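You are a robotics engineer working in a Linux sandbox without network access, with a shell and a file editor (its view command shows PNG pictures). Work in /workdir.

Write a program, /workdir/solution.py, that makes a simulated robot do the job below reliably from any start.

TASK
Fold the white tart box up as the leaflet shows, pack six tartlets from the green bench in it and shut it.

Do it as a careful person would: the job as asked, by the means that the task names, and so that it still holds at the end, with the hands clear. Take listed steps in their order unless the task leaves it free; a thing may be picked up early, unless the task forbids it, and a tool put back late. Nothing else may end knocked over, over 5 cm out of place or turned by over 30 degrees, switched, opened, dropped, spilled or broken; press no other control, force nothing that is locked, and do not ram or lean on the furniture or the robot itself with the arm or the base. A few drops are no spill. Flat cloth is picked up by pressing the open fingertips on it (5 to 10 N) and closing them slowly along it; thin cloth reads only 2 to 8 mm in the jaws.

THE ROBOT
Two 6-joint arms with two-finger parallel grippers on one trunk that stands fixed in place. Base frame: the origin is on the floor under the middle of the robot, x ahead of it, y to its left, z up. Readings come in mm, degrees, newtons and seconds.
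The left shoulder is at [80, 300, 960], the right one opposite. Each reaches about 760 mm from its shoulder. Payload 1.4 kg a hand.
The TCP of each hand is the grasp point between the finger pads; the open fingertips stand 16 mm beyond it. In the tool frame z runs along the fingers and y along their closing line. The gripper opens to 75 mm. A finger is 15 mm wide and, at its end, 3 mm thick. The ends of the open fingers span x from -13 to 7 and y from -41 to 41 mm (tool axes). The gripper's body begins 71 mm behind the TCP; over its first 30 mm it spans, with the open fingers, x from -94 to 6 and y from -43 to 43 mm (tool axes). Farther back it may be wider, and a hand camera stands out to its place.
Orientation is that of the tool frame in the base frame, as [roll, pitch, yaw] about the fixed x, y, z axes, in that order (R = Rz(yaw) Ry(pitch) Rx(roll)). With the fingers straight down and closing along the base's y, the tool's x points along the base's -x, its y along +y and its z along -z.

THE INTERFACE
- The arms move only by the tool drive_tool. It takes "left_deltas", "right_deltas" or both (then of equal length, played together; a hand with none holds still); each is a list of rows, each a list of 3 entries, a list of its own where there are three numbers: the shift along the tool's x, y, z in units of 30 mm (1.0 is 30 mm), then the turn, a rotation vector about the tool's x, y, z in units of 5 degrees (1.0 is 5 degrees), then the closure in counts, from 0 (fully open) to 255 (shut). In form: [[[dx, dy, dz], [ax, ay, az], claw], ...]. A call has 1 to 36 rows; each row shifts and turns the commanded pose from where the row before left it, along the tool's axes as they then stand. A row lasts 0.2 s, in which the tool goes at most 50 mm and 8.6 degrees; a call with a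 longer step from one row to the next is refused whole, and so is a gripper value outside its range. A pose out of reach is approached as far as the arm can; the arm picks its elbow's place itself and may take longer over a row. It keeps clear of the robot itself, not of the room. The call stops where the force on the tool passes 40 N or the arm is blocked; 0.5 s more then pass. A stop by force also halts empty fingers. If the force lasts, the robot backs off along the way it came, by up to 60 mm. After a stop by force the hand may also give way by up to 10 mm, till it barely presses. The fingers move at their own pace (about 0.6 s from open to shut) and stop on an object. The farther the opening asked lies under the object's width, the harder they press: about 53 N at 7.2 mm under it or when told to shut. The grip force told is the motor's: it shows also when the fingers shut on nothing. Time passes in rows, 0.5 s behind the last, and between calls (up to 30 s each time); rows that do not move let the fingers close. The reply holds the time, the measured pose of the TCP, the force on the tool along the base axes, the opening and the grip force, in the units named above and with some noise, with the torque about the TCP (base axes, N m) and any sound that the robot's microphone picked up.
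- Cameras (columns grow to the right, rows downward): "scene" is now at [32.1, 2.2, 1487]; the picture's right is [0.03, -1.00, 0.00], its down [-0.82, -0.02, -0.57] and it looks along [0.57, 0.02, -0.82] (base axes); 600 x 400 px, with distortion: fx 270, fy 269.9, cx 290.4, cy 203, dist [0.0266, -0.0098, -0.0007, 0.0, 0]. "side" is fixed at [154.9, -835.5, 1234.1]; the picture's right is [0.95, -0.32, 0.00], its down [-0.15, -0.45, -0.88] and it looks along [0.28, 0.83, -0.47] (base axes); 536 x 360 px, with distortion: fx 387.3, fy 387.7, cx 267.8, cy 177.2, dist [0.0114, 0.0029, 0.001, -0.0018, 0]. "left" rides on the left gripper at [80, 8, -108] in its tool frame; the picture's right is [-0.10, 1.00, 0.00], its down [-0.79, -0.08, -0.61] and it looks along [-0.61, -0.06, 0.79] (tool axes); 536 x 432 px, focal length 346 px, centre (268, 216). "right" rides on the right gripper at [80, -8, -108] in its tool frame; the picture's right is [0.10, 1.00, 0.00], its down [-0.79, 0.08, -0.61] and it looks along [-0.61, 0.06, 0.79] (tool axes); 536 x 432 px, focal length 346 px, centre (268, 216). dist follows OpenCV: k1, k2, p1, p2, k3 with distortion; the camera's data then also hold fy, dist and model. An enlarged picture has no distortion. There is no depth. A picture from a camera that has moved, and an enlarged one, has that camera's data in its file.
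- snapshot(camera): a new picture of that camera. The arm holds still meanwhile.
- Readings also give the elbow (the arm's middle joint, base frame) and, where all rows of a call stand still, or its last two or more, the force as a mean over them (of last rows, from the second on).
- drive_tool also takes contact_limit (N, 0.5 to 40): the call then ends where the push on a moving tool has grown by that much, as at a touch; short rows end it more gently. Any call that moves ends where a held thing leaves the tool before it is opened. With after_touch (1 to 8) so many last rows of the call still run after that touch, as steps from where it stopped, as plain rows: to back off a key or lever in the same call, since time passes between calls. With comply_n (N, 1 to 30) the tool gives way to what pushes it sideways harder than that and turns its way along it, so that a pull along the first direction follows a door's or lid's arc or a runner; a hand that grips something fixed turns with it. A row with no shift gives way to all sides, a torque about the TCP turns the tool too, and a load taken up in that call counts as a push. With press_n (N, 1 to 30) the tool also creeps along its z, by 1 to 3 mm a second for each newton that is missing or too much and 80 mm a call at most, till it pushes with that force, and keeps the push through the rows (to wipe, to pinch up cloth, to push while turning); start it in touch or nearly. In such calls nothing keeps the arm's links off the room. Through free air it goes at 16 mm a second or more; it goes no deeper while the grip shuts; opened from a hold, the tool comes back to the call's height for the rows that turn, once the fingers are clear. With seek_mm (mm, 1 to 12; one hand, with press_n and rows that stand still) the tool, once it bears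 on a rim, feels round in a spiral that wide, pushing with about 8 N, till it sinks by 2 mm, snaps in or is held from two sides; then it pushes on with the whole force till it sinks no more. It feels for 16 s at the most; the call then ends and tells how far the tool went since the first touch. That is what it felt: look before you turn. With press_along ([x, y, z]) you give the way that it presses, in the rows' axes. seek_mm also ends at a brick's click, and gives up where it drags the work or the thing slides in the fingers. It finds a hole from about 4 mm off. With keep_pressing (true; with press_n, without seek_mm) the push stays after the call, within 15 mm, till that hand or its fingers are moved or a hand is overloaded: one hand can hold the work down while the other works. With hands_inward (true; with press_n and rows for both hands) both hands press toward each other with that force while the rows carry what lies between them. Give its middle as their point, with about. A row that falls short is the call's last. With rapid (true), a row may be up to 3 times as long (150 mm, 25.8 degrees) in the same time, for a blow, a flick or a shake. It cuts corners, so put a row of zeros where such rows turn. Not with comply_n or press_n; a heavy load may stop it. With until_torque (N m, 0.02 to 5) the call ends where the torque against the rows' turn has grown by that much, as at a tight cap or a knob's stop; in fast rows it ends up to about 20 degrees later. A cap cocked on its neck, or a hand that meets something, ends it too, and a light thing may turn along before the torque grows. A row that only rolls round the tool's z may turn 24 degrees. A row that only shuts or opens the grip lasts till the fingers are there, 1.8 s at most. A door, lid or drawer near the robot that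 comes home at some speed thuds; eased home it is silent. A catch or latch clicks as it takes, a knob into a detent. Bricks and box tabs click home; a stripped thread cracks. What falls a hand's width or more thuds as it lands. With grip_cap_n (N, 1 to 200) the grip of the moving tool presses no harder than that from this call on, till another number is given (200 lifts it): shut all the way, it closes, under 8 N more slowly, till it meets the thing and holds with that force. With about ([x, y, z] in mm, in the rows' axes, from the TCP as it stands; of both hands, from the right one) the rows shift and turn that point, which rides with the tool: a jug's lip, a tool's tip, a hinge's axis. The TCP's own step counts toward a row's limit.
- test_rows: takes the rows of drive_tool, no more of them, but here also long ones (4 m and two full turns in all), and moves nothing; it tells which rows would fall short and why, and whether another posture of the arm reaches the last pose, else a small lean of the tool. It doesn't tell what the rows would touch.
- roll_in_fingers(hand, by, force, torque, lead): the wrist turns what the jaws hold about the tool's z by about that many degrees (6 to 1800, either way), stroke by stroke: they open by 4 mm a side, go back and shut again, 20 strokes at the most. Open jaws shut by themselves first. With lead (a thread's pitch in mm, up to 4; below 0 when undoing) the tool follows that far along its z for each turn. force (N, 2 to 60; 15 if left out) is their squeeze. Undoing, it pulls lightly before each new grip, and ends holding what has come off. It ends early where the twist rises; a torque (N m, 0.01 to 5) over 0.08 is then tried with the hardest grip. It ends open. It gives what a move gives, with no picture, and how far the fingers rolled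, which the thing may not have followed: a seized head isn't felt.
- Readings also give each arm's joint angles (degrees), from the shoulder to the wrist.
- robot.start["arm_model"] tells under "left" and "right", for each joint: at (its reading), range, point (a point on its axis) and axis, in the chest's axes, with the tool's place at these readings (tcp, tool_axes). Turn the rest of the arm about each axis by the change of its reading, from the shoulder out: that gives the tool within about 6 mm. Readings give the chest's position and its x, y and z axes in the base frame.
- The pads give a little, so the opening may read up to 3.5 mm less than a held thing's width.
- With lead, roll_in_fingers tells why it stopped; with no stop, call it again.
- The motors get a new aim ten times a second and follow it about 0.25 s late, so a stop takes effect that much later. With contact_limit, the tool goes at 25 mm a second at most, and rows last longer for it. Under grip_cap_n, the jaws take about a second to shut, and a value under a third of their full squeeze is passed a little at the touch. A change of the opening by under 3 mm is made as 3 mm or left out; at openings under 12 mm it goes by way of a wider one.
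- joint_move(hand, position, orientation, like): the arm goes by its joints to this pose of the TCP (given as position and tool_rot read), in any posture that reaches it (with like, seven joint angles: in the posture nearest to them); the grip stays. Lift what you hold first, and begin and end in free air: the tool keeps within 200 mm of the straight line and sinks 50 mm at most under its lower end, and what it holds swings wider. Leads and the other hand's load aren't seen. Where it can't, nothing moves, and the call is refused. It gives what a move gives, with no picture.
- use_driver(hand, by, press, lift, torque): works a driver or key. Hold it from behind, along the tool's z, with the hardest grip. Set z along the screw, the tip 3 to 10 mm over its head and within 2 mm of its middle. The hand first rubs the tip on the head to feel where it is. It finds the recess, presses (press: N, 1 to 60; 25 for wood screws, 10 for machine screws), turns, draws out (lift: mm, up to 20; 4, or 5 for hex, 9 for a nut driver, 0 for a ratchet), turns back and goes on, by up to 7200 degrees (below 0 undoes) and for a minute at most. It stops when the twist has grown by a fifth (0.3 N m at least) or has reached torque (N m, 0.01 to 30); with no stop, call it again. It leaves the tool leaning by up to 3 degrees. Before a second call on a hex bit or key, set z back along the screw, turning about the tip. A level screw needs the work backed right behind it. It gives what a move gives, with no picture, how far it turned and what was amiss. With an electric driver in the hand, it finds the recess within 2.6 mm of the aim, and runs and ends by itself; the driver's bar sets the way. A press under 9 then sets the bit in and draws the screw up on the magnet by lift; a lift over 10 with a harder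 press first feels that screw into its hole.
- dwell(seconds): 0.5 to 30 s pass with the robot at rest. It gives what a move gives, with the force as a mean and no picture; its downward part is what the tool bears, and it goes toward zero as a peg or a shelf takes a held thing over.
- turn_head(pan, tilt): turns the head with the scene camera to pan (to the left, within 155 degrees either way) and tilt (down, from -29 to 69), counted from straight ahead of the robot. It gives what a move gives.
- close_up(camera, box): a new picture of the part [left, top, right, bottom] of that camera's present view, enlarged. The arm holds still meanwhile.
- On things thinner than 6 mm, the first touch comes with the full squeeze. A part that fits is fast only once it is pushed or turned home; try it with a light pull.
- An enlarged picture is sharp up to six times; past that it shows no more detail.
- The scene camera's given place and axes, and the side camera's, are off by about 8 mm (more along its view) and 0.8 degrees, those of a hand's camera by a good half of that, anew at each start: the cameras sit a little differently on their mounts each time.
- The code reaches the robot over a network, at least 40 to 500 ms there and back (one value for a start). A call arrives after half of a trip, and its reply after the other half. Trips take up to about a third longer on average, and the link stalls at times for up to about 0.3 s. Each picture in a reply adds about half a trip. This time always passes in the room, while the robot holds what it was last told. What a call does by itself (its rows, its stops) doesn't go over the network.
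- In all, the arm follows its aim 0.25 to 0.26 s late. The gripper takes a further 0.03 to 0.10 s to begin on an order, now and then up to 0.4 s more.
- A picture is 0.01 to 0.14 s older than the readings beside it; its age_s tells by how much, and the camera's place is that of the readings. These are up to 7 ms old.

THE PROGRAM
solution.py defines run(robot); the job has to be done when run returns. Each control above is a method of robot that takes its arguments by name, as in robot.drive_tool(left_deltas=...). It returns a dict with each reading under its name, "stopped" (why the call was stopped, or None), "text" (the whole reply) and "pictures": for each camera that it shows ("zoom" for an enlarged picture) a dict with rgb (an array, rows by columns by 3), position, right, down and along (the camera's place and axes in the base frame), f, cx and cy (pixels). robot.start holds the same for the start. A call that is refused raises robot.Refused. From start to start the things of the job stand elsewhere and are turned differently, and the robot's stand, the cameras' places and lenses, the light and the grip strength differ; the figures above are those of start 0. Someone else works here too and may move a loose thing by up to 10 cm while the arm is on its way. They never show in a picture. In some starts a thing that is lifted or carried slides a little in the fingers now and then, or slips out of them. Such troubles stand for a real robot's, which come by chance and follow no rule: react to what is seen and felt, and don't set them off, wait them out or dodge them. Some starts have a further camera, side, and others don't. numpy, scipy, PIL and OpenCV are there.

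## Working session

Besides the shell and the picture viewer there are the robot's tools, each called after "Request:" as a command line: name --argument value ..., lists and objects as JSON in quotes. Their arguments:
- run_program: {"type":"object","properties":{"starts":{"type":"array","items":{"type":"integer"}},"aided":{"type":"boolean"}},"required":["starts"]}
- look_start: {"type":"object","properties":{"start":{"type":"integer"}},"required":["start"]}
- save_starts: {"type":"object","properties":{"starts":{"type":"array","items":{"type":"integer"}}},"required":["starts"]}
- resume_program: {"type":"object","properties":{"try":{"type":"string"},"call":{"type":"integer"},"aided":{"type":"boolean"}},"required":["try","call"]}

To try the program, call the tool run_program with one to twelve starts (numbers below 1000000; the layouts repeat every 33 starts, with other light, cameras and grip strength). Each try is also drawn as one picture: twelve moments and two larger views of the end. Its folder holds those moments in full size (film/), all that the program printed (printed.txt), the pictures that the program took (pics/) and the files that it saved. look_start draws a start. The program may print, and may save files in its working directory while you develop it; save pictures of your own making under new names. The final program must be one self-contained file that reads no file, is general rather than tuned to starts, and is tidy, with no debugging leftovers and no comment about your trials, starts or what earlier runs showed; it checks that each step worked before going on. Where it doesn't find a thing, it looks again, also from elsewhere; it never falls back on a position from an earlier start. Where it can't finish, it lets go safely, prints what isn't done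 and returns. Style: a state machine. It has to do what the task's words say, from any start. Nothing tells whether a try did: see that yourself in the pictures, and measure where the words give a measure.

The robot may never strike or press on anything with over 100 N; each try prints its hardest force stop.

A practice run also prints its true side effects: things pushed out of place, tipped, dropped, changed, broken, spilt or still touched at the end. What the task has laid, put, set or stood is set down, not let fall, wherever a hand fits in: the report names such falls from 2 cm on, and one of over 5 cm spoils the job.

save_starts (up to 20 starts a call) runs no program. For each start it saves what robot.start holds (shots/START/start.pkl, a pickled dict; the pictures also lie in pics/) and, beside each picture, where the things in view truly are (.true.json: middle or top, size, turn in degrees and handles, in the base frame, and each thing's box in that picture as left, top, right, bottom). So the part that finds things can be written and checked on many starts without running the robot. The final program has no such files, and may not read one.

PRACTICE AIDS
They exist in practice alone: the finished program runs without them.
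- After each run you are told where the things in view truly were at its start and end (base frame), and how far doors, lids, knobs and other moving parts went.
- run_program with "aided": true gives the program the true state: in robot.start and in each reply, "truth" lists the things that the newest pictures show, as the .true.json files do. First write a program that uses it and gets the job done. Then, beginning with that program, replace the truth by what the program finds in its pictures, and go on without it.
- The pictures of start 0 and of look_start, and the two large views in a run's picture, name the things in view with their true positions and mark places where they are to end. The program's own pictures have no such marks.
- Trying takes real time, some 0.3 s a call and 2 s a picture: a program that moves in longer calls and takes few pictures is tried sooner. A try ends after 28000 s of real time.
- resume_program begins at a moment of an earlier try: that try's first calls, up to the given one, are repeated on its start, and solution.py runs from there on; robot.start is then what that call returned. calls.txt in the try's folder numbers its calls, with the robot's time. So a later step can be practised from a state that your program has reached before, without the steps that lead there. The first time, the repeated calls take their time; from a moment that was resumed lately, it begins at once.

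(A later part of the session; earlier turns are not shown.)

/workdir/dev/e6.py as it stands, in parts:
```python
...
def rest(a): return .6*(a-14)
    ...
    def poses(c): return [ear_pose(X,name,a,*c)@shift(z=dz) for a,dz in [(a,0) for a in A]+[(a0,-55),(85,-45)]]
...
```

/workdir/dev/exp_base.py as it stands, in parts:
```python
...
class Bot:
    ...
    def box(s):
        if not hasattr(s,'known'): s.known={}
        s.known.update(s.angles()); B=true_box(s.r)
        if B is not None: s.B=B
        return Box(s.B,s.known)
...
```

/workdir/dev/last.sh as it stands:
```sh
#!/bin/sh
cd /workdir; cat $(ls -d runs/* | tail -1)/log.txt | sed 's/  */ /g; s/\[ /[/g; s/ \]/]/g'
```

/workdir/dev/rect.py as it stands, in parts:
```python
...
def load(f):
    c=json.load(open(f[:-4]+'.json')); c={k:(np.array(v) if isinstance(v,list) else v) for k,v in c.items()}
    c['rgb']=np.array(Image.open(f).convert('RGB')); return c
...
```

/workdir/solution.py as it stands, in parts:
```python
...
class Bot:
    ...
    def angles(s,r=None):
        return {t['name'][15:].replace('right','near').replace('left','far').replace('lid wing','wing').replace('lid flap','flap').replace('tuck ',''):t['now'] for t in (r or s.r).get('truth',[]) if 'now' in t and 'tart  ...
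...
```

```bash
cd /workdir; mkdir -p src
cat > src/a_geom.py <<'EOF'
import cv2
import numpy as np
from scipy.optimize import least_squares
from scipy.spatial.transform import Rotation

# ------------------------------------------------------------------ poses (mm, degrees)

UP = np.array([0., 0., 1.])


def unit(v):
    v = np.asarray(v, float)
    return v / np.sqrt(v @ v)


def cross(a, b):
    return np.array([a[1] * b[2] - a[2] * b[1], a[2] * b[0] - a[0] * b[2], a[0] * b[1] - a[1] * b[0]])


def cos(deg):
    return np.cos(np.radians(deg))


def sin(deg):
    return np.sin(np.radians(deg))


def bearing(v):
    return np.degrees(np.arctan2(v[1], v[0]))


def heading(deg):
    return np.array([cos(deg), sin(deg), 0.])


def wrap(deg):
    return (deg + 180) % 360 - 180


def from_rotvec(v):
    return cv2.Rodrigues(np.radians(np.array(v, float)))[0]


def rotvec(R):
    return np.degrees(Rotation.from_matrix(R).as_rotvec())


def turn(axis, deg):
    return from_rotvec(unit(axis) * deg)


def frame(z, x):
    z = unit(z)
    x = unit(np.asarray(x, float) - z * (z @ np.asarray(x, float)))
    return np.array([x, cross(z, x), z]).T


def pose(point, R):
    T = np.eye(4)
    T[:3, :3] = R
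    T[:3, 3] = point
    return T


def shift(x=0., y=0., z=0.):
    return pose([x, y, z], np.eye(3))


def spin(axis, deg):
    return pose([0, 0, 0], turn(axis, deg))


def invert(T):
    return pose(-T[:3, :3].T @ T[:3, 3], T[:3, :3].T)


def apply(T, points):
    return np.asarray(points, float) @ T[:3, :3].T + T[:3, 3]


def apart(A, B):
    """Distance and angle between two poses."""
    return np.linalg.norm(B[:3, 3] - A[:3, 3]), np.degrees(np.arccos(np.clip((np.sum(A[:3, :3] * B[:3, :3]) - 1) / 2, -1, 1)))


def blend(A, B, t):
    return pose(A[:3, 3] + t * (B[:3, 3] - A[:3, 3]), A[:3, :3] @ from_rotvec(t * rotvec(A[:3, :3].T @ B[:3, :3])))


# ------------------------------------------------------------------ the arms as their motors read them

SIGN = {'left': 1, 'right': -1}
LOWER = np.array([-148., -88, 25, -88, 2, -118])
UPPER = np.array([173., 118, 175, 88, 178, 118])
WRIST = np.array([-44., 0., -166.3])
UPPER_ARM, FOREARM, FOREARM_KINK, WRIST_LINK = 264., 252.2, 13.75, 74.
TIP = 16.


def arm_base(hand):
    return np.array([60., 300. * SIGN[hand], 960.])


def wrist_axes(sign, out, pitch, yaw):
    along = sin(pitch) * out + cos(pitch) * UP
    normal = sin(pitch) * UP - cos(pitch) * out
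    return along, normal, turn(sign * normal, yaw - 90) @ frame(along, -normal)


def linkage(hand, q):
    """The tool's pose, and a point on each joint's axis with that axis."""
    sign = SIGN[hand]
    out = heading(-sign * q[0])
    side = cross(UP, out)
    along, normal, R = wrist_axes(sign, out, q[1] + q[2] + q[3], q[4])
    R = R @ turn(UP, -sign * q[5])
    base = arm_base(hand)
    shoulder = base + 20 * out
    elbow = shoulder + UPPER_ARM * (sin(q[1]) * out + cos(q[1]) * UP)
    slope = q[1] + q[2] - FOREARM_KINK
    wrist = elbow + FOREARM * (sin(slope) * out + cos(slope) * UP)
    centre = wrist + WRIST_LINK * along
    return (pose(centre - R @ WRIST, R), np.array([base, shoulder, elbow, wrist, centre, centre]),
            np.array([-sign * UP, side, side, side, sign * normal, -sign * R[:, 2]]))


def forward(hand, q):
    return linkage(hand, q)[0]


def inverse(hand, T):
    """Joint angles for a pose; out of reach, the elbow's angle comes out negative."""
    sign, R = SIGN[hand], T[:3, :3]
    centre = apply(T, WRIST) - arm_base(hand)
    azimuth = bearing(centre)
    out = heading(azimuth)
    pitch = bearing([R[2, 2], R[:, 2] @ out]) % 360
    yaw = 90 - sign * np.degrees(np.arcsin(np.clip(R[:, 2] @ cross(UP, out), -1, 1)))
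    along, _, unrolled = wrist_axes(sign, out, pitch, yaw)
    roll = -sign * bearing(unrolled.T @ R[:, 0])
    span = centre - 20 * out - WRIST_LINK * along
    length, slope = np.linalg.norm(span), bearing([span[2], span @ out])
    if length > UPPER_ARM + FOREARM:
        return np.array([-sign * azimuth, slope, UPPER_ARM + FOREARM - length, 0, yaw, roll])
    bend = np.degrees(np.arccos(max((length ** 2 - UPPER_ARM ** 2 - FOREARM ** 2) / (2 * UPPER_ARM * FOREARM), -1)))
    lift = slope - bearing([UPPER_ARM + FOREARM * cos(bend), FOREARM * sin(bend)])
    return np.array([-sign * azimuth, lift, bend + FOREARM_KINK, pitch - lift - bend - FOREARM_KINK, yaw, roll])


def read_pose(reading, hand):
    return pose(reading[hand + '_position'], Rotation.from_euler('xyz', reading[hand + '_tool_rot'], degrees=True).as_matrix())


EOF
python3 - <<'EOF'
import numpy as np,time
A={};exec(open('/workdir/dev/lib.py').read(),A);B={};exec(open('/workdir/src/a_geom.py').read(),B)
rng=np.random.default_rng(0);e=0
for h in('left','right'):
  for i in range(200):
    q=np.array([0,30,100,30,90,0])+rng.uniform(-1,1,6)*[60,30,40,40,60,110]
    T=A['forward'](h,q);e=max(e,np.abs(T-B['forward'](h,q)).max(),np.abs(B['inverse'](h,T)-A['inverse'](h,T)).max())
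print(e)
t=time.time()
for i in range(1000): B['forward'](h,q)
print(time.time()-t);t=time.time()
for i in range(1000): B['inverse'](h,T)
print(time.time()-t)
EOF
```

```text
277.7328768012822
0.09586167335510254
0.09011220932006836
```

```bash
cd /workdir; python3 - <<'EOF'
import numpy as np,time
np.set_printoptions(precision=2,suppress=True)
A={};exec(open('/workdir/dev/lib.py').read(),A);B={};exec(open('/workdir/src/a_geom.py').read(),B)
for h in('left','right'):
    q=np.array([10,30,100,30,70,20.])
    T=A['forward'](h,q);print(np.abs(T-B['forward'](h,q)).max(),B['inverse'](h,T),A['inverse'](h,T))
EOF
```

```text
2.842170943040401e-14 [ 10.    30.   100.    30.   110.    15.58] [ 10.  30. 100.  30.  70.  20.]
2.842170943040401e-14 [ 10.    30.   100.    30.   110.    15.58] [ 10.  30. 100.  30.  70.  20.]
```

```bash
cd /workdir; sed -i 's/yaw = 90 - sign \* np.degrees/yaw = 90 + sign * np.degrees/' src/a_geom.py
cat > src/b_box.py <<'EOF'
# ------------------------------------------------------------------ the box

BENCH = 750.
CARD = 2.75


def mirrored(half):
    return half + [(-x, y) for x, y in half[::-1]]


def one_side(tag, s):
    def flip(points):
        return [(s * x, y) for x, y in points]
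    return {
        tag + ' side': ('floor', (s * 103.5, 0), (s, 0), flip([(103.5, -76.2), (152.1, -76.2), (152.1, 76), (103.5, 76)])),
        tag + ' front ear': (tag + ' side', (s * 103.5, -76.2), (0, -1),
                             flip([(106.5, -76.2), (106.5, -134.7), (140.3, -134.7), (150.2, -114.6), (150.2, -76.2)])),
        tag + ' back ear': (tag + ' side', (s * 103.5, 76), (0, 1),
                            flip([(106.5, 76), (150.2, 76), (150.2, 111.8), (140.2, 131.9), (106.5, 131.9)])),
        tag + ' wing': ('lid', (s * 100, 200), (s, 0),
                        flip([(100, 134), (104.2, 135), (111.6, 137.5), (122.7, 149), (131.7, 162.8), (139.7, 178.7),
                              (139.7, 252.3), (100, 268)])),
    }


# The flat blank: x toward the robot, y toward the lid, the origin under the middle of the floor.
# name: (the panel it hangs on, a point of the crease, the way from the crease into the panel, outline)
PANELS = {
    'floor': (None, (0, 0), (1, 0), mirrored([(103.5, -79), (103.5, 79)])),
    'front wall': ('floor', (0, -79), (0, -1), mirrored([(105, -128.6), (105, -79)])),
    'wall top': ('front wall', (0, -128.6), (0, -1), mirrored([(101, -134.6), (101, -128.6)])),
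    'inner wall': ('wall top', (0, -134.6), (0, -1),
                   mirrored([(39.5, -180.7), (41.5, -183.7), (72, -183.7), (73.5, -180.7), (97.9, -180.7), (101, -134.6)])),
    'back wall': ('floor', (0, 79), (0, 1), mirrored([(103.5, 79), (103.5, 128.6)])),
    'lid': ('back wall', (0, 128.6), (0, 1), mirrored([(100, 128.6), (100, 275.9)])),
    'flap': ('lid', (0, 275.9), (0, 1), mirrored([(93.8, 275.9), (82.6, 315)])),
    **one_side('near', 1), **one_side('far', -1),
}

# A crease's frame on the flat blank: x points into the panel, y along the crease, z off the inner face.
CREASES = {name: pose([*point, CARD / 2], frame(UP, [*way, 0])) for name, (_, point, way, _) in PANELS.items()}
OUTLINES = {name: np.array([(x, y, CARD / 2) for x, y in panel[3]]) for name, panel in PANELS.items()}
WIDTHS = {name: apply(invert(CREASES[name]), OUTLINES[name])[:, 0].max() for name in PANELS}


def scatter(name, spacing=14):
    """Points all over a panel of the flat blank."""
    outline = OUTLINES[name]
    rim = [np.linspace(a, b, int(np.linalg.norm(b - a) / spacing) + 1, endpoint=False)
           for a, b in zip(outline, np.roll(outline, -1, 0))]
    (x0, y0, _), (x1, y1, _) = outline.min(0), outline.max(0)
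    inside = [(x, y, CARD / 2) for x in np.arange(x0, x1, spacing) for y in np.arange(y0, y1, spacing)
              if cv2.pointPolygonTest(outline[:, :2].astype(np.float32), (x, y), True) > spacing / 2]
    return np.vstack(rim + inside)


SCATTER = {name: scatter(name) for name in PANELS}


class Box:
    """Where the blank lies and how far each of its creases is folded."""

    def __init__(self, place, angles=None):
        self.place = place
        self.angles = {**dict.fromkeys(PANELS, 0.), **(angles or {})}

    def bent(self, angles):
        return Box(self.place, {**self.angles, **angles})

    def crease(self, name):
        return self.panel(PANELS[name][0]) @ CREASES[name]

    def panel(self, name):
        """The motion that takes a panel from the flat blank to where it is."""
        if name == 'floor':
            return self.place
        return self.crease(name) @ spin([0, -1, 0], self.angles[name]) @ invert(CREASES[name])

    def points(self):
        return np.vstack([apply(self.panel(name), SCATTER[name]) for name in PANELS])


def sprung(angle):
    """Where a crease comes to rest that was folded this far."""
    return max(0.6 * (angle - 14), 0)


EOF
cat > src/c_rig.py <<'EOF'
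# ------------------------------------------------------------------ moving the arms

OPEN = 75.
STIFFNESS = np.radians([80, 80, 80, 10, 10, 10])
FRICTION = {'left': [.35, .3, .45, 1.25, 1.15, .85], 'right': [.46, .3, .45, 1.35, .98, 1.02]}
LOAD_FRICTION = np.array([0, 3.4, 2.4, 0, 0, 0]) / 1000
SAG = np.array([0, -.09, -.3, .03, -.05, 0])
DECK = np.array([162., 430., 895.])


class Setback(Exception):
    """A step did not go as planned."""


def hand_hull(width):
    """Corner points of the hand behind its fingertips; the last eight are the camera's."""
    finger = [(6, 26, -55), (6, 26, -71), (-97, 26, -71), (-97, 8, -58), (-56, 12, -40), (-56, 0, -40)]
    points = [(x, side * (width / 2 + y), z) for side in (1, -1) for x, y, z in finger]
    points += [(x, y, z) for x in (-94, 6) for y in (-43, 43) for z in (-71, -101)]
    points += [(-44 + 31 * cos(a), 31 * sin(a), z) for a in range(0, 360, 45) for z in (-135, -200)]
    points += [(80 + x, y, -108 + z) for x in (-18, 18) for y in (-24, 24) for z in (-18, 18)]
    return np.array(points, float)


def hand_balls(width):
    """Balls (x, y, z, radius) that cover the hand."""
    finger = [(-2, 2, 8, 9), (-8, 6, -10, 15), (-20, 9, -30, 25), (-25, 12, -55, 30), (-68, 10, -60, 26)]
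    body = [(-20, 0, -88, 44), (-65, 0, -88, 44), (-100, 0, -105, 34), (-44, 0, -130, 42), (-44, 0, -166, 42),
            (40, 0, -108, 22), (82, 0, -108, 30)]
    return np.array([(x, side * (width / 2 + y), z, r) for side in (1, -1) for x, y, z, r in finger] + body, float)


def gap_between(a, b):
    return (np.linalg.norm(a[:, None, :3] - b[:, :3], axis=2) - a[:, 3, None] - b[:, 3]).min()


def fingertips(point, x, z=(0, 0, -1)):
    """The tool's pose with the middle of its fingertips at this point."""
    return pose(point, frame(z, x)) @ shift(z=-TIP)


class Arm:
    """One arm: where its tool truly is, and the commands that make up for its soft, rubbing joints."""

    def __init__(self, hand, reading):
        self.hand = hand
        self.offsets = np.zeros(6)
        self.mount = np.eye(4)
        self.width = reading[hand + '_grip_width']
        self.read(reading)
        self.anchor(read_pose(reading, hand))

    def read(self, reading):
        self.joints = inverse(self.hand, read_pose(reading, self.hand))
        self.opening = reading[self.hand + '_grip_width']
        self.force = np.array(reading[self.hand + '_ft_force'])

    def anchor(self, command):
        """Starts afresh from a commanded pose that is known."""
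        self.command = command
        self.goal = self.joints.copy()
        self.way = np.clip((inverse(self.hand, command) - self.joints - SAG) / self.band(self.joints), -1, 1)
        self.push = np.zeros(3)

    def place(self, q):
        return self.mount @ forward(self.hand, q + self.offsets)

    def solve(self, T):
        return inverse(self.hand, invert(self.mount) @ T) - self.offsets

    @property
    def pose(self):
        return self.place(self.joints)

    @property
    def aim(self):
        return self.place(self.goal)

    def band(self, q):
        """How far each joint trails its command."""
        T, points, axes = linkage(self.hand, q)
        lever = apply(T, [-30, 0, -110]) - points
        return FRICTION[self.hand] + LOAD_FRICTION * np.abs(lever[:, 1] * axes[:, 0] - lever[:, 0] * axes[:, 1])

    def lead(self, T, push):
        """The command under which the tool moves on to T and pushes with this force at its fingertips."""
        q = self.solve(T)
        if min((q - LOWER).min(), (UPPER - q).min()) < 0.5:
            raise Setback('a pose is out of reach')
        self.way = np.clip(self.way + (q - self.goal) / .15, -1, 1)
        self.goal, self.push = q, push
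        tool, points, axes = linkage(self.hand, q)
        torque = np.cross(axes, apply(tool, [0, 0, TIP]) - points) @ push / 1000
        return forward(self.hand, np.clip(q + SAG + self.band(q) * self.way + torque / STIFFNESS, LOWER - 15 * (LOWER == 25), UPPER))

    def balls(self, T, width):
        hand = hand_balls(width)
        hand[:, :3] = apply(T, hand[:, :3])
        _, shoulder, elbow, wrist, centre, _ = linkage(self.hand, self.solve(T))[1]
        links = np.vstack([(centre + wrist) / 2, np.linspace(wrist, elbow, 7), np.linspace(elbow, shoulder, 5)[1:]])
        return np.vstack([hand, np.c_[links, np.full(len(links), 46.)]])

    def sweep(self, poses, width):
        return np.vstack([self.balls(T, width) for T in poses])

    def room(self, T, width, obstacles=None):
        """A rough margin (degrees, or some mm) of a pose to the joints' limits, the robot, the bench and obstacles."""
        q = self.solve(T)
        room = min((q - LOWER).min(), (UPPER - q).min())
        if room < 0:
            return room
        hull = apply(T, hand_hull(width))
        deck = (np.abs(hull[:-8]) - DECK).max(1).min()
        room = min(room, deck / 2 + 3, (hull[:, 2].min() - BENCH - CARD) / 2 + 2)
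        if obstacles is None or room < 0:
            return room
        return min(room, gap_between(self.balls(T, width), obstacles) / 3 + 1)


class Rig:
    """The robot's two arms."""

    def __init__(self, robot):
        self.robot = robot
        self.reading = robot.start
        self.left, self.right = Arm('left', robot.start), Arm('right', robot.start)

    def other(self, arm):
        """Balls that cover the other arm."""
        other = self.left if arm is self.right else self.right
        return other.balls(other.aim, other.width)

    def take(self, reading):
        self.reading = reading
        self.left.read(reading)
        self.right.read(reading)

    def send(self, arm, commands, **options):
        """Drives through (commanded pose, opening) pairs."""
        steps = [(arm.command, 0)]
        for T, width in commands:
            start = steps[-1][0]
            distance, angle = apart(start, T)
            count = int(max(distance / 48, angle / 8.3)) + 1
            steps += [(blend(start, T, (i + 1) / count), width) for i in range(count)]
        for first in range(0, len(steps) - 1, 36):
            part = steps[first:first + 37]
            rows = []
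            for (A, _), (B, width) in zip(part, part[1:]):
                step = invert(A) @ B
                rows.append([(step[:3, 3] / 30).tolist(), (rotvec(step[:3, :3]) / 5).tolist(),
                             float(np.clip(255 * (1 - width / OPEN), 0, 255))])
            self.take(self.robot.drive_tool(**{arm.hand + '_deltas': rows}, **options))
            arm.command = part[-1][0]
            trouble = self.reading['stopped'] or ('out of reach' in self.reading['text'] and 'a row fell short')
            if trouble:
                arm.anchor(read_pose(self.reading, arm.hand))
                raise Setback(trouble)

    def move(self, arm, path, width=None, push=None, step=25, twist=6, rest=1, **options):
        """Takes the tool along true poses; an item of the path may also be (pose, opening) or (pose, opening, push)."""
        if width is not None:
            arm.width = width
        last = (arm.aim, arm.width, arm.push)
        points = []
        for item in path if isinstance(path, list) else [path]:
            T, opening, force = (*item, None)[:3] if isinstance(item, tuple) else (item, None, None)
            opening = last[1] if opening is None else opening
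            force = np.array(force if force is not None else last[2] if push is None else push, float)
            distance, angle = apart(last[0], T)
            count = int(max(distance / step, angle / twist, np.linalg.norm(force - last[2]) / 3) - 1e-6) + 1
            points += [(blend(last[0], T, t), last[1] + t * (opening - last[1]), last[2] + t * (force - last[2]))
                       for t in np.arange(1, count + 1) / count]
            last = (T, opening, force)
        before = (arm.goal, arm.way, arm.push)
        try:
            commands = [(arm.lead(T, force), opening) for T, opening, force in points]
        except Setback:
            arm.goal, arm.way, arm.push = before
            raise
        arm.width = last[1]
        self.send(arm, commands + commands[-1:] * rest, **options)

    def jump(self, arm, T):
        """Goes by the joints to a pose in free air, which also makes the commanded pose known again."""
        q = arm.solve(T)
        command = forward(arm.hand, q)
        self.take(self.robot.joint_move(
            hand=arm.hand, position=command[:3, 3].tolist(), like=np.insert(q, 2, 0).tolist(),
            orientation=Rotation.from_matrix(command[:3, :3]).as_euler('xyz', degrees=True).tolist()))
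        arm.anchor(command)

    def settle(self, arm, tries=2):
        """Works off what is left of the joints' lag in free air."""
        for _ in range(tries):
            error = arm.goal - arm.joints
            if np.abs(error / [1, 1, 1, 2, 2, 3]).max() < .12:
                return
            q = inverse(arm.hand, arm.command)
            onward = (error * arm.way > 0) & (np.abs(arm.way) > .9)
            back = ~onward & (np.abs(error) > .08)
            arm.way = np.where(back, np.sign(error), arm.way)
            q = np.where(back, arm.goal + SAG + .85 * arm.band(arm.goal) * arm.way, q + onward * error)
            T = forward(arm.hand, np.clip(q, LOWER - 15 * (LOWER == 25), UPPER))
            self.send(arm, [(blend(arm.command, T, .5), arm.width), (T, arm.width), (T, arm.width)])

    def route(self, arm, corners):
        """Poses on the way through these, going evenly by the joints."""
        poses = []
        for A, B in zip(corners, corners[1:]):
            distance, angle = apart(A, B)
            count = int(max(distance / 32, angle / 6.5)) + 1
            poses += [arm.place(q) for q in np.linspace(arm.solve(A), arm.solve(B), count + 1)[1:]]
        return poses

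    def travel(self, arm, T, width, things):
        """Goes through free air to T, clear of the other arm and of things (balls)."""
        obstacles = np.vstack([self.other(arm), things])
        start = arm.aim
        home = pose([290, 330 * SIGN[arm.hand], 960], frame(-UP, [-1, 0, 0]))
        widest = max(width, arm.width)
        needed = min(4, arm.room(start, widest, obstacles) - .5, arm.room(T, widest, obstacles) - .5)
        lifts = [(0, 0), (40, 0), (0, 40), (40, 40), (90, 40), (40, 90), (90, 90), (150, 90), (90, 150), (150, 150)]
        for via in [], [home]:
            for here, there in lifts:
                corners = [shift(z=here) @ start] * (here > 0) + via + [shift(z=there) @ T] * (there > 0) + [T]
                if min(arm.room(C, widest) for C in corners) < 1:
                    continue
                poses = self.route(arm, [start] + corners)
                if all(arm.room(P, widest, obstacles) >= max(needed, 1) or apart(P, start)[0] < 20 for P in poses):
                    return self.move(arm, poses, width=width, push=(0, 0, 0), step=45, twist=8, rest=0, grip_cap_n=200)
        raise Setback('there is no clear way for the hand')


EOF
cat > dev/lab.py <<'EOF'
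import pickle
LOG = open('log.txt', 'w')
np.set_printoptions(precision=1, suppress=True, linewidth=200)
def log(*a):
    print(*[round(float(x),1) if isinstance(x,(float,np.floating)) else x for x in a], file=LOG); LOG.flush()
CAL0={'right':([-0.08,0.3,0.4,0.3,-0.1,-2.3],[4,.8,-2.2,-.08,-.75,0]),'left':([.9,.55,-.34,-3.55,.04,.19],[-9.2,4,-2.1,.18,-.9,0])}
RESUME=None
class Counter:
    def __init__(s,robot,n): s._r=robot; s.n=n; s.start=robot.start; s.Refused=robot.Refused; s.known={}; s.B=None; s.tilt=0; s.tarts=[]; s.note(robot.start)
    def note(s,r):
        for t in r.get('truth',[]):
            if 'now' in t and 'tart box' in t['name']:
                s.known[t['name'][15:].replace('right','near').replace('left','far').replace('lid wing','wing').replace('lid flap','flap').replace('tuck ','')]=t['now']
            if t['name']=='white tart box': s.B=pose([t['centre'][0],t['centre'][1],750],turn(UP,t['yaw'])); s.tilt=t['tilt']
        ta=[t['centre'] for t in r.get('truth',[]) if t['name']=='tartlet']
        if len(ta)==6: s.tarts=ta
        for l in r.get('text','').split('\n'):
            if any(k in l for k in('sound','hear','click','short','thud')): log('  !!',l[:160])
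    def __getattr__(s,k):
        f=getattr(s._r,k)
        def g(**kw):
            s.n+=1; r=f(**kw); s.note(r); return r
        return g
def dump(o):
    if isinstance(o,(Arm,Box)): return (type(o).__name__,{k:dump(v) for k,v in o.__dict__.items()})
    return o
def undump(o):
    if isinstance(o,tuple) and len(o)==2 and isinstance(o[0],str) and o[0] in('Arm','Box'):
        x=object.__new__(globals()[o[0]]); x.__dict__.update({k:undump(v) for k,v in o[1].items()}); return x
    return o
class Lab:
    "mixin for experiments: truth in place of vision, marks for resuming"
    def begin(s,robot):
        s.marks={}
        if RESUME:
            d=pickle.loads(RESUME[1]); s.robot=Counter(robot,RESUME[0]); s.robot.known,s.robot.B,s.robot.tarts=d.pop('_truth')
            s.__dict__.update({k:undump(v) for k,v in d.items()}); s.reading=robot.start; return False
        s.robot=Counter(robot,0); Rig.__init__(s,s.robot)
        s.cam={k:v for k,v in robot.start['pictures']['scene'].items() if k!='rgb'}
        for arm in(s.left,s.right):
            o,m=CAL0[arm.hand]; c=arm_base(arm.hand); arm.offsets=np.array(o); arm.mount=shift(*c)@pose(m[:3],from_rotvec(m[3:]))@shift(*-c)
        s.box=Box(s.robot.B); return True
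    def mark(s,name):
        d={k:dump(v) for k,v in s.__dict__.items() if k not in('robot','marks','reading')}; d['_truth']=(s.robot.known,s.robot.B,s.robot.tarts)
        s.marks[name]=(s.robot.n,pickle.dumps(d)); pickle.dump(s.marks,open('marks.pkl','wb')); log('MARK',name,s.robot.n)
    def state(s):
        R=s.robot; return f"box{R.B[:2,3].round()} y{bearing(R.B[:,0])%360:.0f} t{R.tilt:.0f} "+' '.join(f"{''.join(x[0] for x in k.split())}={v:.0f}" for k,v in R.known.items() if abs(v)>1.5 and (k in s.watch or not s.watch))
    watch=()
    def show(s,arm,tag=''):
        B=invert(s.robot.B); M=arm.pose; w=arm.opening
        log(tag,arm.hand[0],'tips',apply(B@M,[0,w/2,16]).round(),apply(B@M,[0,-w/2,16]).round(),'err',B[:3,:3]@(M[:3,3]-arm.aim[:3,3]),'F',(B[:3,:3]@arm.force).round(),'w',w,s.state())
    def zoom(s,X,mm=150):
        p=s.cam; d=apply(s.robot.B,X)-p['position']; z=d@p['along']; u=p['cx']+p['f']*(d@p['right'])/z; v=p['cy']+p['f']*(d@p['down'])/z; k=p['f']*mm/z
        return s.robot.close_up(camera='scene',box=[float(max(u-k,0)),float(max(v-k*2/3,0)),float(min(u+k,600)),float(min(v+k*2/3,400))])
    def look(s,*names,X=None,mm=260):
        s.zoom([0,40,20] if X is None else X,mm); s.box=Box(s.robot.B,dict(s.robot.known)); log('look',s.state()); return s.box
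EOF
cat > dev/mk.sh <<'EOF'
#!/bin/sh
# usage: mk.sh [run mark]  -> builds solution.py from src + lab + x.py
cd /workdir; python3 - "$@" <<'PY'
import sys,pickle,glob
src=''.join(open(f).read() for f in sorted(glob.glob('src/[a-y]_*.py')))+open('dev/lab.py').read()
if len(sys.argv)>2:
    d=glob.glob(f'runs/{sys.argv[1]}*')[0];m=pickle.load(open(d+'/marks.pkl','rb'))[sys.argv[2]];src+=f'\nRESUME={m!r}\n';print(d[5:],m[0])
src+=open('dev/x.py').read();open('solution.py','w').write(src);compile(src,'solution.py','exec')
PY
EOF
```

```text
(no output)
```

```bash
cd /workdir; ls runs/026_start0; cat runs/026_start0/log.txt | sed 's/  */ /g' | cut -c1-220; tail -25 runs/026_start0/solution.py 2>/dev/null | cut -c1-250; sed 's/  */ /g' runs/025_start0/log.txt | cut -c1-200 | tail -12
```

```text
calls.txt
film
film.png
log.txt
marks.pkl
pics
printed.txt
solution.py
look box[361.0, -186.0, 752.0] y-179 t0 ns=85 nbe=-11 nfe=-11
prise far side 0.0 (0, 0, 1) 55
w51.4 g15 Fz26 |th9 w9.6 g0 Fz18
look box[360.0, -186.0, 752.0] y-179 t0 fs=9 ns=85
prise far side 9.3 (0, 0, 1) 55
w50.3 g11 Fz25 |th67 w44.0 g11 Fz23
look box[358.0, -186.0, 752.0] y-179 t0 fs=32 ns=85
prise far side 32.0 (0, 0, 1) 55
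STOPPED in row 13 (right hand): the force on the tool passed its limit at 4
w2.6 g18 Fz21 |th111 w13.7 g16 Fz6
look box[359.0, -185.0, 752.0] y-179 t0 fs=57 ns=85
pinch far side (77.4, 51.244357931254996, 23.669061370195145, (0, 0, 1), 140.0, 2.93093862980485)
shut r tips [-113.2 0.2 25. ] [-111.1 0.2 25.6] err [13.8 0.7 -2.4] F [8.6 1.5 0.5] w 2.2 gap 17 box[341.0, -186.0, 752.0] y-179 t0 fs=72
top r tips [-87.4 1.5 16.4] [-86. 1.5 14.8] err [ 4.1 2.3 -2.5] F [ 1. 0.2 13.5] w 2.2 gap 39 box[333.0, -187.0, 751.0] y-179 t0 fs=138 fbe=-2 ffe=-2 ns=85
off r tips [-133.5 3.3 60.2] [-104.4 3.3 68.8] err [-2.3 -0.7 -6.4] F [ 2.8 -0.2 -4. ] w 30.3 gap 26 box[345.0, -182.0, 752.0] y-179 t0 fs=72
look box[345.0, -182.0, 752.0] y-179 t0 fs=72
MARK far 84
hold room -55.15789066473104
MARGIN [ 22.1 22.5 135.6 -7.6 86.8 124.2]
    lean=35*cs(X.angles[name.split()[0]+' side'])[0];z=48-deep
    path=[(-lean-24,36,-lean-26),(8-lean,36,-lean-26),(26-lean,18,-lean-22),(32-lean,0,-lean-18),(28-lean,-20,-lean-18),(22-lean,-33,-lean-18),(gap-2-lean/2,-33,-2-lean/2)]
    def at(u,v,o,R):
        return X.place@pose([sx*(103.5-(u+o)/2),sy*(76.2+v),z],R)@shift(z=-16)
    best=None
    for f in(1,-1):
        for ta in(0,-10,10,-20,20):
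            for tb in(0,-15,15,-30,30):
                R=turn([0,1,0],ta)@turn([1,0,0],tb)@frame([0,0,-1],[0,f,0])
                sc=min(8,min(room(h,at(*p,R),p[0]-p[2]) for p in path))-.15*abs(ta)-.08*abs(tb)+(f==-sy)
                if best is None or sc>best[0]: best=(sc,R,f,ta,tb)
    R=best[1];log(name,best[0],best[2:])
    T=at(*path[0],R);travel(b,h,T@shift(z=-55),2);b.go(h,T,hold=0)
    for p in path[1:]:
        b.go(h,(at(*p,R),p[0]-p[2]),step=7,hold=2 if p is path[-1] else 0);b.show(h,'ear')
    b.go(h,(at(*path[4],R),path[4][0]-path[4][2]),step=10,hold=0);b.go(h,(at(*path[3],R),path[3][0]-path[3][2]),step=10,hold=0)
    b.rel(h,[0,0,50]);b.show(h,'off')
def run(robot):
    b=Bot(robot); h='right'; name='far side'
    b.look([-130,0,0],80)
    fold(b,h,name,(-40,0,40),140);b.look([-130,0,0],80);b.mark('far')
    X=b.box();z=unit([.45,-.55,-.7])
    hold_down(b,'left',apply(X.place,[0,-168,CARD]),z,[.6,-.8,0],N=8,w=0);b.mark('held')
    b.look([-100,-100,20],60);ear(b,h,'far front ear');b.look([-100,-100,20],90)
    b.look([100,-100,20],60);ear(b,h,'near front ear');b.look([100,-100,20],90);b.mark('ears')
look box[361.0, -186.0, 752.0] y-179 t0 ns=85 nbe=-11 nfe=-11
prise far side 0.0 (0, 0, 1) 55 22 18 6 0
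STOPPED stopped in row 15 (right hand): the arm was blocked (hand on something outside); the commanded pose is now the measured one
w52.2 g14 Fz26 |th7 w0.0 g21 Fz0
look box[347.0, -187.0, 751.0] y-178 t0 fs=7 ns=85
prise far side 6.9 (0, 0, 1) 55 22 18 6 0
STOPPED stopped in row 15 (right hand): the arm was blocked; the commanded pose is now the measured one
w47.4 g14 Fz28 |th65 w43.3 g6 Fz5
look box[344.0, -187.0, 752.0] y-178 t0 fs=31 ns=85
prise far side 30.6 (0, 0, 1) 55 22 18 6 0
STOPPED stopped in row 3 (right hand): the force on the tool passed its limit at 40 N (the readings are from after the stop); the commanded pose is now the measured one
stop r tips [-148.9 0.9 -0.2] [-90.7 1. 6.2] err [0. 0. 0.] F [ 0.6 -0.2 2.3] w 58.5 gap 0 box[342.0, -187.0, 752.0] y-178 t0 fs=29
```

```bash
cd /workdir; cat > src/d_skills.py <<'EOF'
# ------------------------------------------------------------------ handling the card


def along_panel(angle, depth, along=0., lean=0., flip=1):
    """In a crease's frame: the fingers lie along a panel that stands at this angle, their tips at depth from the crease."""
    return spin([0, -1, 0], angle) @ pose([depth, along, 0], turn(UP, lean) @ frame([-1, 0, 0], [0, flip, 0])) @ shift(z=-TIP)


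def astride(tilt, inner, width, along, lean, flip):
    """In a crease's frame: one fingertip stands on the card at x = inner, and the hand is tipped inward about it."""
    return shift(inner, along, CARD / 2) @ spin([0, -1, 0], tilt) @ shift(width / 2) @ along_panel(90, 0, 0, lean, flip)


def best(candidates, score, what):
    """The candidate with the highest score; a score of None rules one out."""
    scored = [(value, i) for i, candidate in enumerate(candidates) if (value := score(candidate)) is not None]
    if not scored:
        raise Setback(f'no pose of the hand will do for {what}')
    return candidates[max(scored)[1]]


class Skills(Rig):
    """What the hands can do with the box. self.box is the box as it was last seen."""

    def things(self):
        card = self.box.points()
        return np.c_[card, np.full(len(card), 2.)]

    def reach(self, arm, T, width):
        self.travel(arm, T, width, self.things())

    def raise_hand(self, arm, height):
        """Lifts the hand straight up, by as much of this height as the arm allows."""
        for part in (1, .7, .4, .2):
            T = shift(z=height * part) @ arm.aim
            if arm.room(T, arm.width) > 1:
                return self.move(arm, T, push=(0, 0, 0), rest=0)

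    def let_go(self, arm, width, back=45):
        self.move(arm, arm.aim, width=width, push=(0, 0, 0), rest=3, grip_cap_n=200)
        self.move(arm, arm.aim @ shift(z=-back), rest=0)

    def press(self, arm, T, width, force):
        """Sets the fingertips down at T and pushes down."""
        self.reach(arm, shift(z=45) @ T, width)
        self.move(arm, shift(z=10) @ T)
        self.settle(arm)
        T = shift(z=-3) @ T
        self.move(arm, [T, (T, None, (0, 0, -force))], step=5)

    def release(self, arm):
        self.move(arm, arm.aim, push=(0, 0, 0), rest=0)
        self.raise_hand(arm, 45)

    def slide_blank(self, target):
        """Drags the flat blank over the bench with the open fingertips pressed on its floor."""
        arm, start = self.right, self.box.place

        def poses(choice):
            grip = fingertips([*choice[0], CARD], heading(choice[1]))
            return [blend(start, target, t) @ grip for t in (0, .5, 1)]

        def score(choice):
            room = min(arm.room(shift(z=z) @ T, OPEN) for T in poses(choice) for z in (0, 45))
            return min(room, 15) - np.abs(choice[0]).sum() / 20 if room > 3 else None

        choice = best([((x, y), a) for x in (-30, 0, 30) for y in (0, 30) for a in range(0, 360, 30)], score, 'sliding the blank')
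        path = [shift(z=-3) @ T for T in poses(choice)]
        self.press(arm, poses(choice)[0], OPEN, 11)
        way = path[-1][:3, 3] - path[0][:3, 3]
        push = way / max(np.linalg.norm(way), 20) * 5 - 11 * UP
        self.move(arm, [(path[0], None, push)] + path[1:], step=12, twist=3)
        self.release(arm)

    def prise(self, name, spots, span=None, headroom=0):
        """Lifts a panel that lies on the bench: the jaws take it from its crease to its edge, and the hand tips inward."""
        arm, crease, angle = self.right, self.box.crease(name), self.box.angles[name]
        span = span or WIDTHS[name]
        inset, (first, last) = 6, (21, 14) if angle < 15 else (13, 10)
        extent = span * cos(angle) + CARD / 2 * sin(angle)
        width = min(extent + inset + 10, OPEN)
        level = -np.degrees(CARD / width) - .9
        other = self.other(arm)

        def most_tilt(choice):
            rooms = [arm.room(crease @ astride(level, -inset, width, *choice) @ shift(z=z), width, other) for z in (0, -55)]
            if min(rooms) <= 3:
                return None
            tilts = [k for k in range(5, 60, 5) if arm.room(crease @ astride(k, -inset, extent, *choice), extent, other) <= 3]
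            return min(tilts, default=60) - 5, min(*rooms, 10)

        def score(choice):
            found = most_tilt(choice)
            return found and sum(found) - .2 * abs(choice[1]) - .02 * abs(choice[0])

        choice = best([(a, lean, flip) for a in spots for lean in (0, -15, 15) for flip in (1, -1)], score, 'lifting the ' + name)
        tilt = most_tilt(choice)[0]
        log('prise',name,angle,choice,tilt)
        T = crease @ astride(level, -inset, width, *choice)
        height = span * sin(angle) + headroom
        self.reach(arm, T @ shift(z=-height - 40), width)
        self.move(arm, T @ shift(z=-height - 12))
        self.settle(arm)
        T = shift(z=-3) @ T
        self.move(arm, T @ shift(z=-8), rest=0)
        self.move(arm, [T, (T, None, (0, 0, -first))], step=5)
        self.move(arm, T, width=0, rest=5, grip_cap_n=15)
        held = arm.opening
        inner = -inset + (width - held) / 2
        if held > extent - 8:
            self.move(arm, [(shift(z=-3) @ crease @ astride(k, inner, held, *choice), 0, (0, 0, -np.interp(k, [20, 45], [first, last])))
                            for k in np.r_[np.arange(level + 4, tilt, 4), tilt]], rest=0, twist=9, grip_cap_n=15)
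        log('  held',held,'then',arm.opening,self.robot.known.get(name))
        self.move(arm, arm.aim, width=min(width + 8, OPEN), rest=2, grip_cap_n=200)
        self.move(arm, arm.aim, push=(0, 0, 0), rest=0)
        self.move(arm, arm.aim @ shift(z=-55 - headroom), rest=0)

    def plan_pinch(self, name, spots, target):
        """How to close the jaws on a panel that stands a little open, and how far the hand can then fold it."""
        arm, crease, angle, span = self.right, self.box.crease(name), self.box.angles[name], WIDTHS[name]
        other, plans = self.other(arm), []
        for ahead in (0, 12, 24, 34, 44, 52):
            start, across = angle + ahead, span * sin(ahead)
            width = across + 20
            depth = max((across + 13) * cos(start) / max(sin(start), .1) + 2, span * cos(ahead) - 26, 7)
            if span * cos(ahead) - depth < 12 or start > 95:
                continue
            for choice in [(a, lean, flip) for a in spots for lean in (0, -15, 15, -30, 30) for flip in (1, -1)]:
                deep = depth + abs(choice[1]) * .12
                T = crease @ along_panel(start, deep, *choice)
                aside = pose(crease[:3, :3] @ [sin(start), 0, -cos(start)] * across / 2, np.eye(3))
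                room = min(arm.room(aside @ T @ shift(z=z), width, other) for z in (0, -40))
                if room <= 3:
                    continue
                angles = np.r_[np.arange(start, target, 6), target]
                blocked = [a for a in angles if arm.room(crease @ along_panel(a, deep, *choice), 3, other) <= 3]
                top = blocked[0] - 6 if blocked else target
                value = top + min(room, 10) - .2 * ahead - .15 * abs(choice[1]) - .03 * abs(choice[0])
                plans.append((value, dict(start=start, top=top, depth=deep, width=width, aside=aside, choice=choice)))
        return max(plans, key=lambda plan: plan[0])[1] if plans else None

    def fold(self, name, plan):
        """Pinches a panel, turns it about its crease past upright and brings it back to where it will rest."""
        arm, crease = self.right, self.box.crease(name)
        log('fold',name,{k:v for k,v in plan.items() if k!='aside'})

        def at(angle):
            return crease @ along_panel(angle, plan['depth'], *plan['choice'])

        T = plan['aside'] @ at(plan['start'])
        self.reach(arm, T @ shift(z=-45), plan['width'])
        self.move(arm, T @ shift(z=-30))
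        self.settle(arm)
        self.move(arm, T, step=6)
        self.move(arm, (at(plan['start']), 0), step=3, rest=4, grip_cap_n=15)
        self.show(arm,'shut')
        if not 1 < arm.opening < 8:
            raise Setback(f'the jaws did not close on the {name}')
        self.move(arm, [at(a) for a in np.linspace(plan['start'], plan['top'], 16)], push=(0, 0, -4), twist=8, grip_cap_n=200)
        self.show(arm,'top')
        self.move(arm, [at(a) for a in np.linspace(plan['top'], max(sprung(plan['top']), plan['start']), 9)], push=(0, 0, 0), twist=8)
        self.let_go(arm, 30, 50)

    def plan_press(self, arm, spots, obstacles):
        """A pose of the shut hand with its fingertips on one of these spots, as upright as may be."""
        def place(choice):
            spot, tilt, swing, roll = choice
            way = heading(bearing(spot - arm_base(arm.hand)) + swing) * sin(tilt) - UP * cos(tilt)
            return fingertips(spot, heading(roll), way)

        def score(choice):
            T = place(choice)
            room = arm.room(T, 0, obstacles)
            if room > 3:
                room = min(room, arm.room(shift(z=45) @ T, 0, obstacles), (apply(T, hand_hull(0))[:, 2].min() - BENCH - 18) / 2)
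            return min(room, 10) - .12 * choice[1] if room > 3 else None

        return place(best([(spot, tilt, swing, roll) for spot in spots for tilt in (0, 15, 25, 35, 45)
                           for swing in ((-30, 0, 30) if tilt else (0,)) for roll in range(0, 360, 30)], score, 'holding the box'))

    def ear_pose(self, name, angle, side_angle, flip, lean):
        crease = self.box.bent({PANELS[name][0]: side_angle}).crease(name)
        upward = np.sign(crease[2, 1])
        return crease @ along_panel(angle, 38, upward * 27, (90 + lean) * upward, flip)

    def plan_ear(self, name, target=150):
        arm, angle = self.right, self.box.angles[name]

        def poses(choice):
            ahead, *grip = choice
            return [self.ear_pose(name, a, *grip) @ shift(z=z)
                    for a, z in [(a, 0) for a in np.linspace(angle + ahead, target, 9)] + [(angle + ahead, -45), (85, -40)]]

        def score(choice):
            room = min(arm.room(T, 20) for T in poses(choice))
            return min(room, 10) - .1 * choice[0] - .2 * abs(choice[1] - 86) - .15 * abs(choice[3]) if room > 2.5 else None

        choice = best([(ahead, side, flip, lean) for ahead in (0, 12, 24) for side in (78, 86) for flip in (1, -1)
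                       for lean in (0, -12, 12)], score, 'folding the ' + name)
        log(name,angle,choice,score(choice))
        return choice, poses(choice)

    def fold_ear(self, name, choice, target=150):
        """Pinches an ear from above and turns it about its upright crease, while the other hand holds the box."""
        arm, angle, side = self.right, self.box.angles[name], self.box.angles[PANELS[name][0]]
        ahead, *grip = choice
        T = self.ear_pose(name, angle + ahead, *grip)
        start = pose(self.ear_pose(name, angle + ahead / 3, (side + grip[0]) / 2, *grip[1:])[:3, 3], T[:3, :3])
        width = 26 + abs(side - grip[0]) * .6 + ahead * .7
        self.reach(arm, start @ shift(z=-50), width)
        self.move(arm, start @ shift(z=-30))
        self.settle(arm)
        self.move(arm, start, step=6)
        self.move(arm, (T, 0), step=3, rest=3)
        self.show(arm,'shut')
        if not 1 < arm.opening < 8:
            raise Setback(f'the jaws did not close on the {name}')
        self.move(arm, [self.ear_pose(name, a, *grip) for a in np.linspace(angle + ahead, target, 21)], twist=8)
        self.show(arm,'top')
        self.move(arm, [self.ear_pose(name, a, *grip) for a in np.linspace(target, sprung(target + 4), 10)], twist=8)
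        self.let_go(arm, 26, 45)


EOF
cat > dev/x.py <<'EOF'
PARK={h:pose([250,480*SIGN[h],970],frame([0,0,-1],[-1,-.5*SIGN[h],0])) for h in SIGN}
class X(Lab,Skills):
    def __init__(s): pass
    def side(s,name,target=138):
        for i in range(5):
            s.look()
            plan=s.plan_pinch(name,(0,-40,40),target)
            if plan: return s.fold(name,plan)
            s.prise(name,(0,-40,40))
        raise SystemExit
    def front_ear(s,name,spots):
        s.look();c,P=s.plan_ear(name)
        T=s.plan_press(s.left,apply(s.box.place,spots),s.right.sweep(P,20))
        s.reach(s.right,shift(z=15)@P[-2],30)
        s.press(s.left,T,0,10);s.show(s.left,'hold');s.look()
        s.fold_ear(name,c);s.release(s.left);s.reach(s.left,pose([330,130,900],frame([0,-.3,-1],[-1,.3,0])),0);s.look()
def run(robot):
    s=X();s.begin(robot)
    s.reach(s.left,pose([330,200,930],frame([0,-.3,-1],[-1,.3,0])),0)
    s.slide_blank(pose([368,-230,750],turn(UP,180)));s.look();s.mark('slid')
    s.side('near side');s.mark('near')
    s.side('far side');s.mark('far')
    s.front_ear('far front ear',[[35,-150,CARD]]);s.mark('ffe')
    s.front_ear('near front ear',[[-60,-150,CARD]]);s.mark('nfe')
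EOF
dev/mk.sh
```

```text
(no output)
```

Request:
run_program --starts '[0]' --aided true

```text
start 0: the program crashed; ended at 43 s after 21 calls; force stops 0; side effects: tart box is still touched; picture: runs/035_start0/film.png
truly, at the start (base frame, mm): white tart box middle [441.0, -94.0, 751.0], turned 165.0 degrees; tartlet middle [388.0, 171.0, 760.0], turned -89.0 degrees; white tart box inside top [441.0, -96.0, 753.0], turned 165.0 degrees; tartlet middle [389.0, 295.0, 760.0], turned -41.0 degrees; tartlet middle [580.0, 150.0, 760.0], turned 87.0 degrees; tartlet middle [463.0, 152.0, 760.0], turned -25.0 degrees; tartlet middle [619.0, 256.0, 760.0], turned 123.0 degrees; tartlet middle [482.0, 294.0, 760.0], turned 22.0 degrees; white tart box right side middle [317.0, -60.0, 751.0], turned to 0.0 degrees (shut 90.0, open 0.0); white tart box right back ear middle [290.0, -160.0, 751.0], turned to 0.0 degrees (shut 90.0, open 0.0); white tart box right front ear middle [345.0, 41.0, 751.0], turned to -0.0 degrees (shut 90.0, open 0.0); white tart box back wall middle [414.0, -194.0, 751.0], turned to -0.0 degrees (shut 90.0, open 0.0); white tart box right lid wing middle [273.0, -261.0, 751.0], turned to 0.0 degrees (shut 90.0, open 0.0); white tart box front wall middle [468.0, 6.0, 751.0], turned to -0.0 degrees (shut 90.0, open 0.0); white tart box wall top middle [476.0, 33.0, 751.0], turned to -0.0 degrees (shut 90.0, open 0.0); white tart box inner wall middle [483.0, 59.0, 751.0], turned to -0.0 degrees (shut 90.0, open 0.0)
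truly, at the end (base frame, mm): white tart box middle [396.0, -175.0, 751.0], turned 168.0 degrees; tartlet middle [388.0, 171.0, 760.0], turned -89.0 degrees; white tart box inside top [395.0, -177.0, 753.0], turned 168.0 degrees; tartlet middle [389.0, 295.0, 760.0], turned -41.0 degrees; tartlet middle [580.0, 150.0, 760.0], turned 87.0 degrees; tartlet middle [463.0, 152.0, 760.0], turned -25.0 degrees; tartlet middle [619.0, 256.0, 760.0], turned 123.0 degrees; tartlet middle [482.0, 294.0, 760.0], turned 22.0 degrees; white tart box right side middle [272.0, -150.0, 762.0], turned to 25.8 degrees (shut 90.0, open 0.0); white tart box right back ear middle [252.0, -251.0, 762.0], turned to 0.0 degrees (shut 90.0, open 0.0); white tart box right front ear middle [293.0, -47.0, 762.0], turned to 0.0 degrees (shut 90.0, open 0.0); white tart box back wall middle [375.0, -277.0, 752.0], turned to 0.0 degrees (shut 90.0, open 0.0); white tart box front wall middle [417.0, -74.0, 752.0], turned to 0.0 degrees (shut 90.0, open 0.0); white tart box wall top middle [422.0, -46.0, 752.0], turned to -0.0 degrees (shut 90.0, open 0.0); white tart box inner wall middle [428.0, -20.0, 752.0], turned to -0.0 degrees (shut 90.0, open 0.0); white tart box right lid wing middle [239.0, -353.0, 752.0], turned to -0.0 degrees (shut 90.0, open 0.0)
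truly, parts that move: white tart box right side turns from 90 (shut) to 0 (open) degrees: 0 at the start, -0.1 to 58.9 on the way, 25.8 at the end; white tart box right back ear turns from 90 (shut) to 0 (open) degrees: 0 at the start, 0 to 0 on the way, 0 at the end; white tart box right front ear turns from 90 (shut) to 0 (open) degrees: -0 at the start, -0 to -0 on the way, 0 at the end; white tart box back wall turns from 90 (shut) to 0 (open) degrees: -0 at the start, -0 to -0 on the way, 0 at the end; white tart box right lid wing turns from 90 (shut) to 0 (open) degrees: 0 at the start, 0 to 0 on the way, -0 at the end; white tart box front wall turns from 90 (shut) to 0 (open) degrees: -0 at the start, -0 to -0 on the way, 0 at the end; white tart box wall top turns from 90 (shut) to 0 (open) degrees: -0 at the start, -0 to -0 on the way, -0 at the end; white tart box inner wall turns from 90 (shut) to 0 (open) degrees: -0 at the start, -0 to -0 on the way, -0 at the end
Traceback (most recent call last):
  File "solution.py", line 774, in run
    s.side('near side');s.mark('near')
    ~~~~~~^^^^^^^^^^^^^
  File "solution.py", line 762, in side
    s.prise(name,(0,-40,40))
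    ~~~~~~~^^^^^^^^^^^^^^^^^
  File "solution.py", line 590, in prise
    self.move(arm, arm.aim @ shift(z=-55 - headroom), rest=0)
    ~~~~~~~~~^^^^^^^^^^^^^^^^^^^^^^^^^^^^^^^^^^^^^^^^^^^^^^^^
  File "solution.py", line 417, in move
    commands = [(arm.lead(T, force), opening) for T, opening, force in points]
                 ~~~~~~~~^^^^^^^^^^
  File "solution.py", line 329, in lead
    raise Setback('a pose is out of reach')
<run_path>.Setback: a pose is out of reach
```

```bash
cd /workdir; dev/last.sh; tail -5 $(ls -d runs/* | tail -1)/printed.txt
```

```text
look box[394. -175.] y169 t0 
MARK slid 10
look box[394. -175.] y169 t0 
prise near side 0.0 (0, 15, 1) 55
 held 54.8 then 44.0 58.9
    commands = [(arm.lead(T, force), opening) for T, opening, force in points]
                 ~~~~~~~~^^^^^^^^^^
  File "solution.py", line 329, in lead
    raise Setback('a pose is out of reach')
<run_path>.Setback: a pose is out of reach
```

```bash
cd /workdir; python3 - <<'EOF'
s=open('src/d_skills.py').read()
s=s.replace('''    def raise_hand(self, arm, height):
        """Lifts the hand straight up, by as much of this height as the arm allows."""
        for part in (1, .7, .4, .2):
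            T = shift(z=height * part) @ arm.aim
            if arm.room(T, arm.width) > 1:
                return self.move(arm, T, push=(0, 0, 0), rest=0)
''','''    def withdraw(self, arm, step):
        """Shifts the hand by as much of this step as the arm allows."""
        for part in (1, .8, .6, .4, .2):
            T = shift(*np.multiply(step, part)) @ arm.aim
            if arm.room(T, arm.width) > .6:
                return self.move(arm, T, push=(0, 0, 0), rest=0)
''')
s=s.replace("self.move(arm, arm.aim @ shift(z=-back), rest=0)","self.withdraw(arm, -back * arm.aim[:3, 2])")
s=s.replace("self.raise_hand(arm, 45)","self.withdraw(arm, 45 * UP)")
s=s.replace("self.move(arm, arm.aim @ shift(z=-55 - headroom), rest=0)","self.move(arm, self.route(arm, [arm.aim, T @ shift(z=-55 - headroom)]), step=45, twist=8, rest=0)")
s=s.replace("""        self.move(arm, [(path[0], None, push)] + path[1:], step=12, twist=3)
""","""        self.move(arm, [(path[0], None, push)] + path[1:], step=12, twist=3)
        self.show(arm,'slid')
""")
open('src/d_skills.py','w').write(s)
s=open('dev/lab.py').read()
s+='''
def run(robot):
    import traceback
    s=X();s.begin(robot)
    try: s.main()
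    except (Exception,SystemExit) as e: log('FAILED',repr(e)[:200],[f.name+':'+str(f.lineno) for f in traceback.extract_tb(e.__traceback__)][1:])
'''
open('dev/lab.py','w').write(s)
s=open('dev/x.py').read()
i=s.index('def run(robot)')
s=s[:i].replace("PARK={h:pose([250,480*SIGN[h],970],frame([0,0,-1],[-1,-.5*SIGN[h],0])) for h in SIGN}\n","")
open('dev/x0.py','w').write(s)
open('dev/x.py','w').write('''
def main(s):
    s.reach(s.left,pose([330,200,930],frame([0,-.3,-1],[-1,.3,0])),0)
    W=pose([368,-230,750],turn(UP,180))
    for i in range(4):
        s.slide_blank(W);s.look()
        d,a=apart(s.box.place,W)
        if d<10 and a<4: break
    s.mark('slid')
    s.side('near side');s.mark('near')
    s.side('far side');s.mark('far')
    s.front_ear('far front ear',[[35,-150,CARD]]);s.mark('ffe')
    s.front_ear('near front ear',[[-60,-150,CARD]]);s.mark('nfe')
''')
s=open('dev/mk.sh').read()
s=s.replace("src+=open('dev/x.py').read();","src+=open('dev/x0.py').read()+open('dev/x.py').read()+'\\nX.main=main\\n';")
open('dev/mk.sh','w').write(s)
EOF
dev/mk.sh
```

```text
(no output)
```

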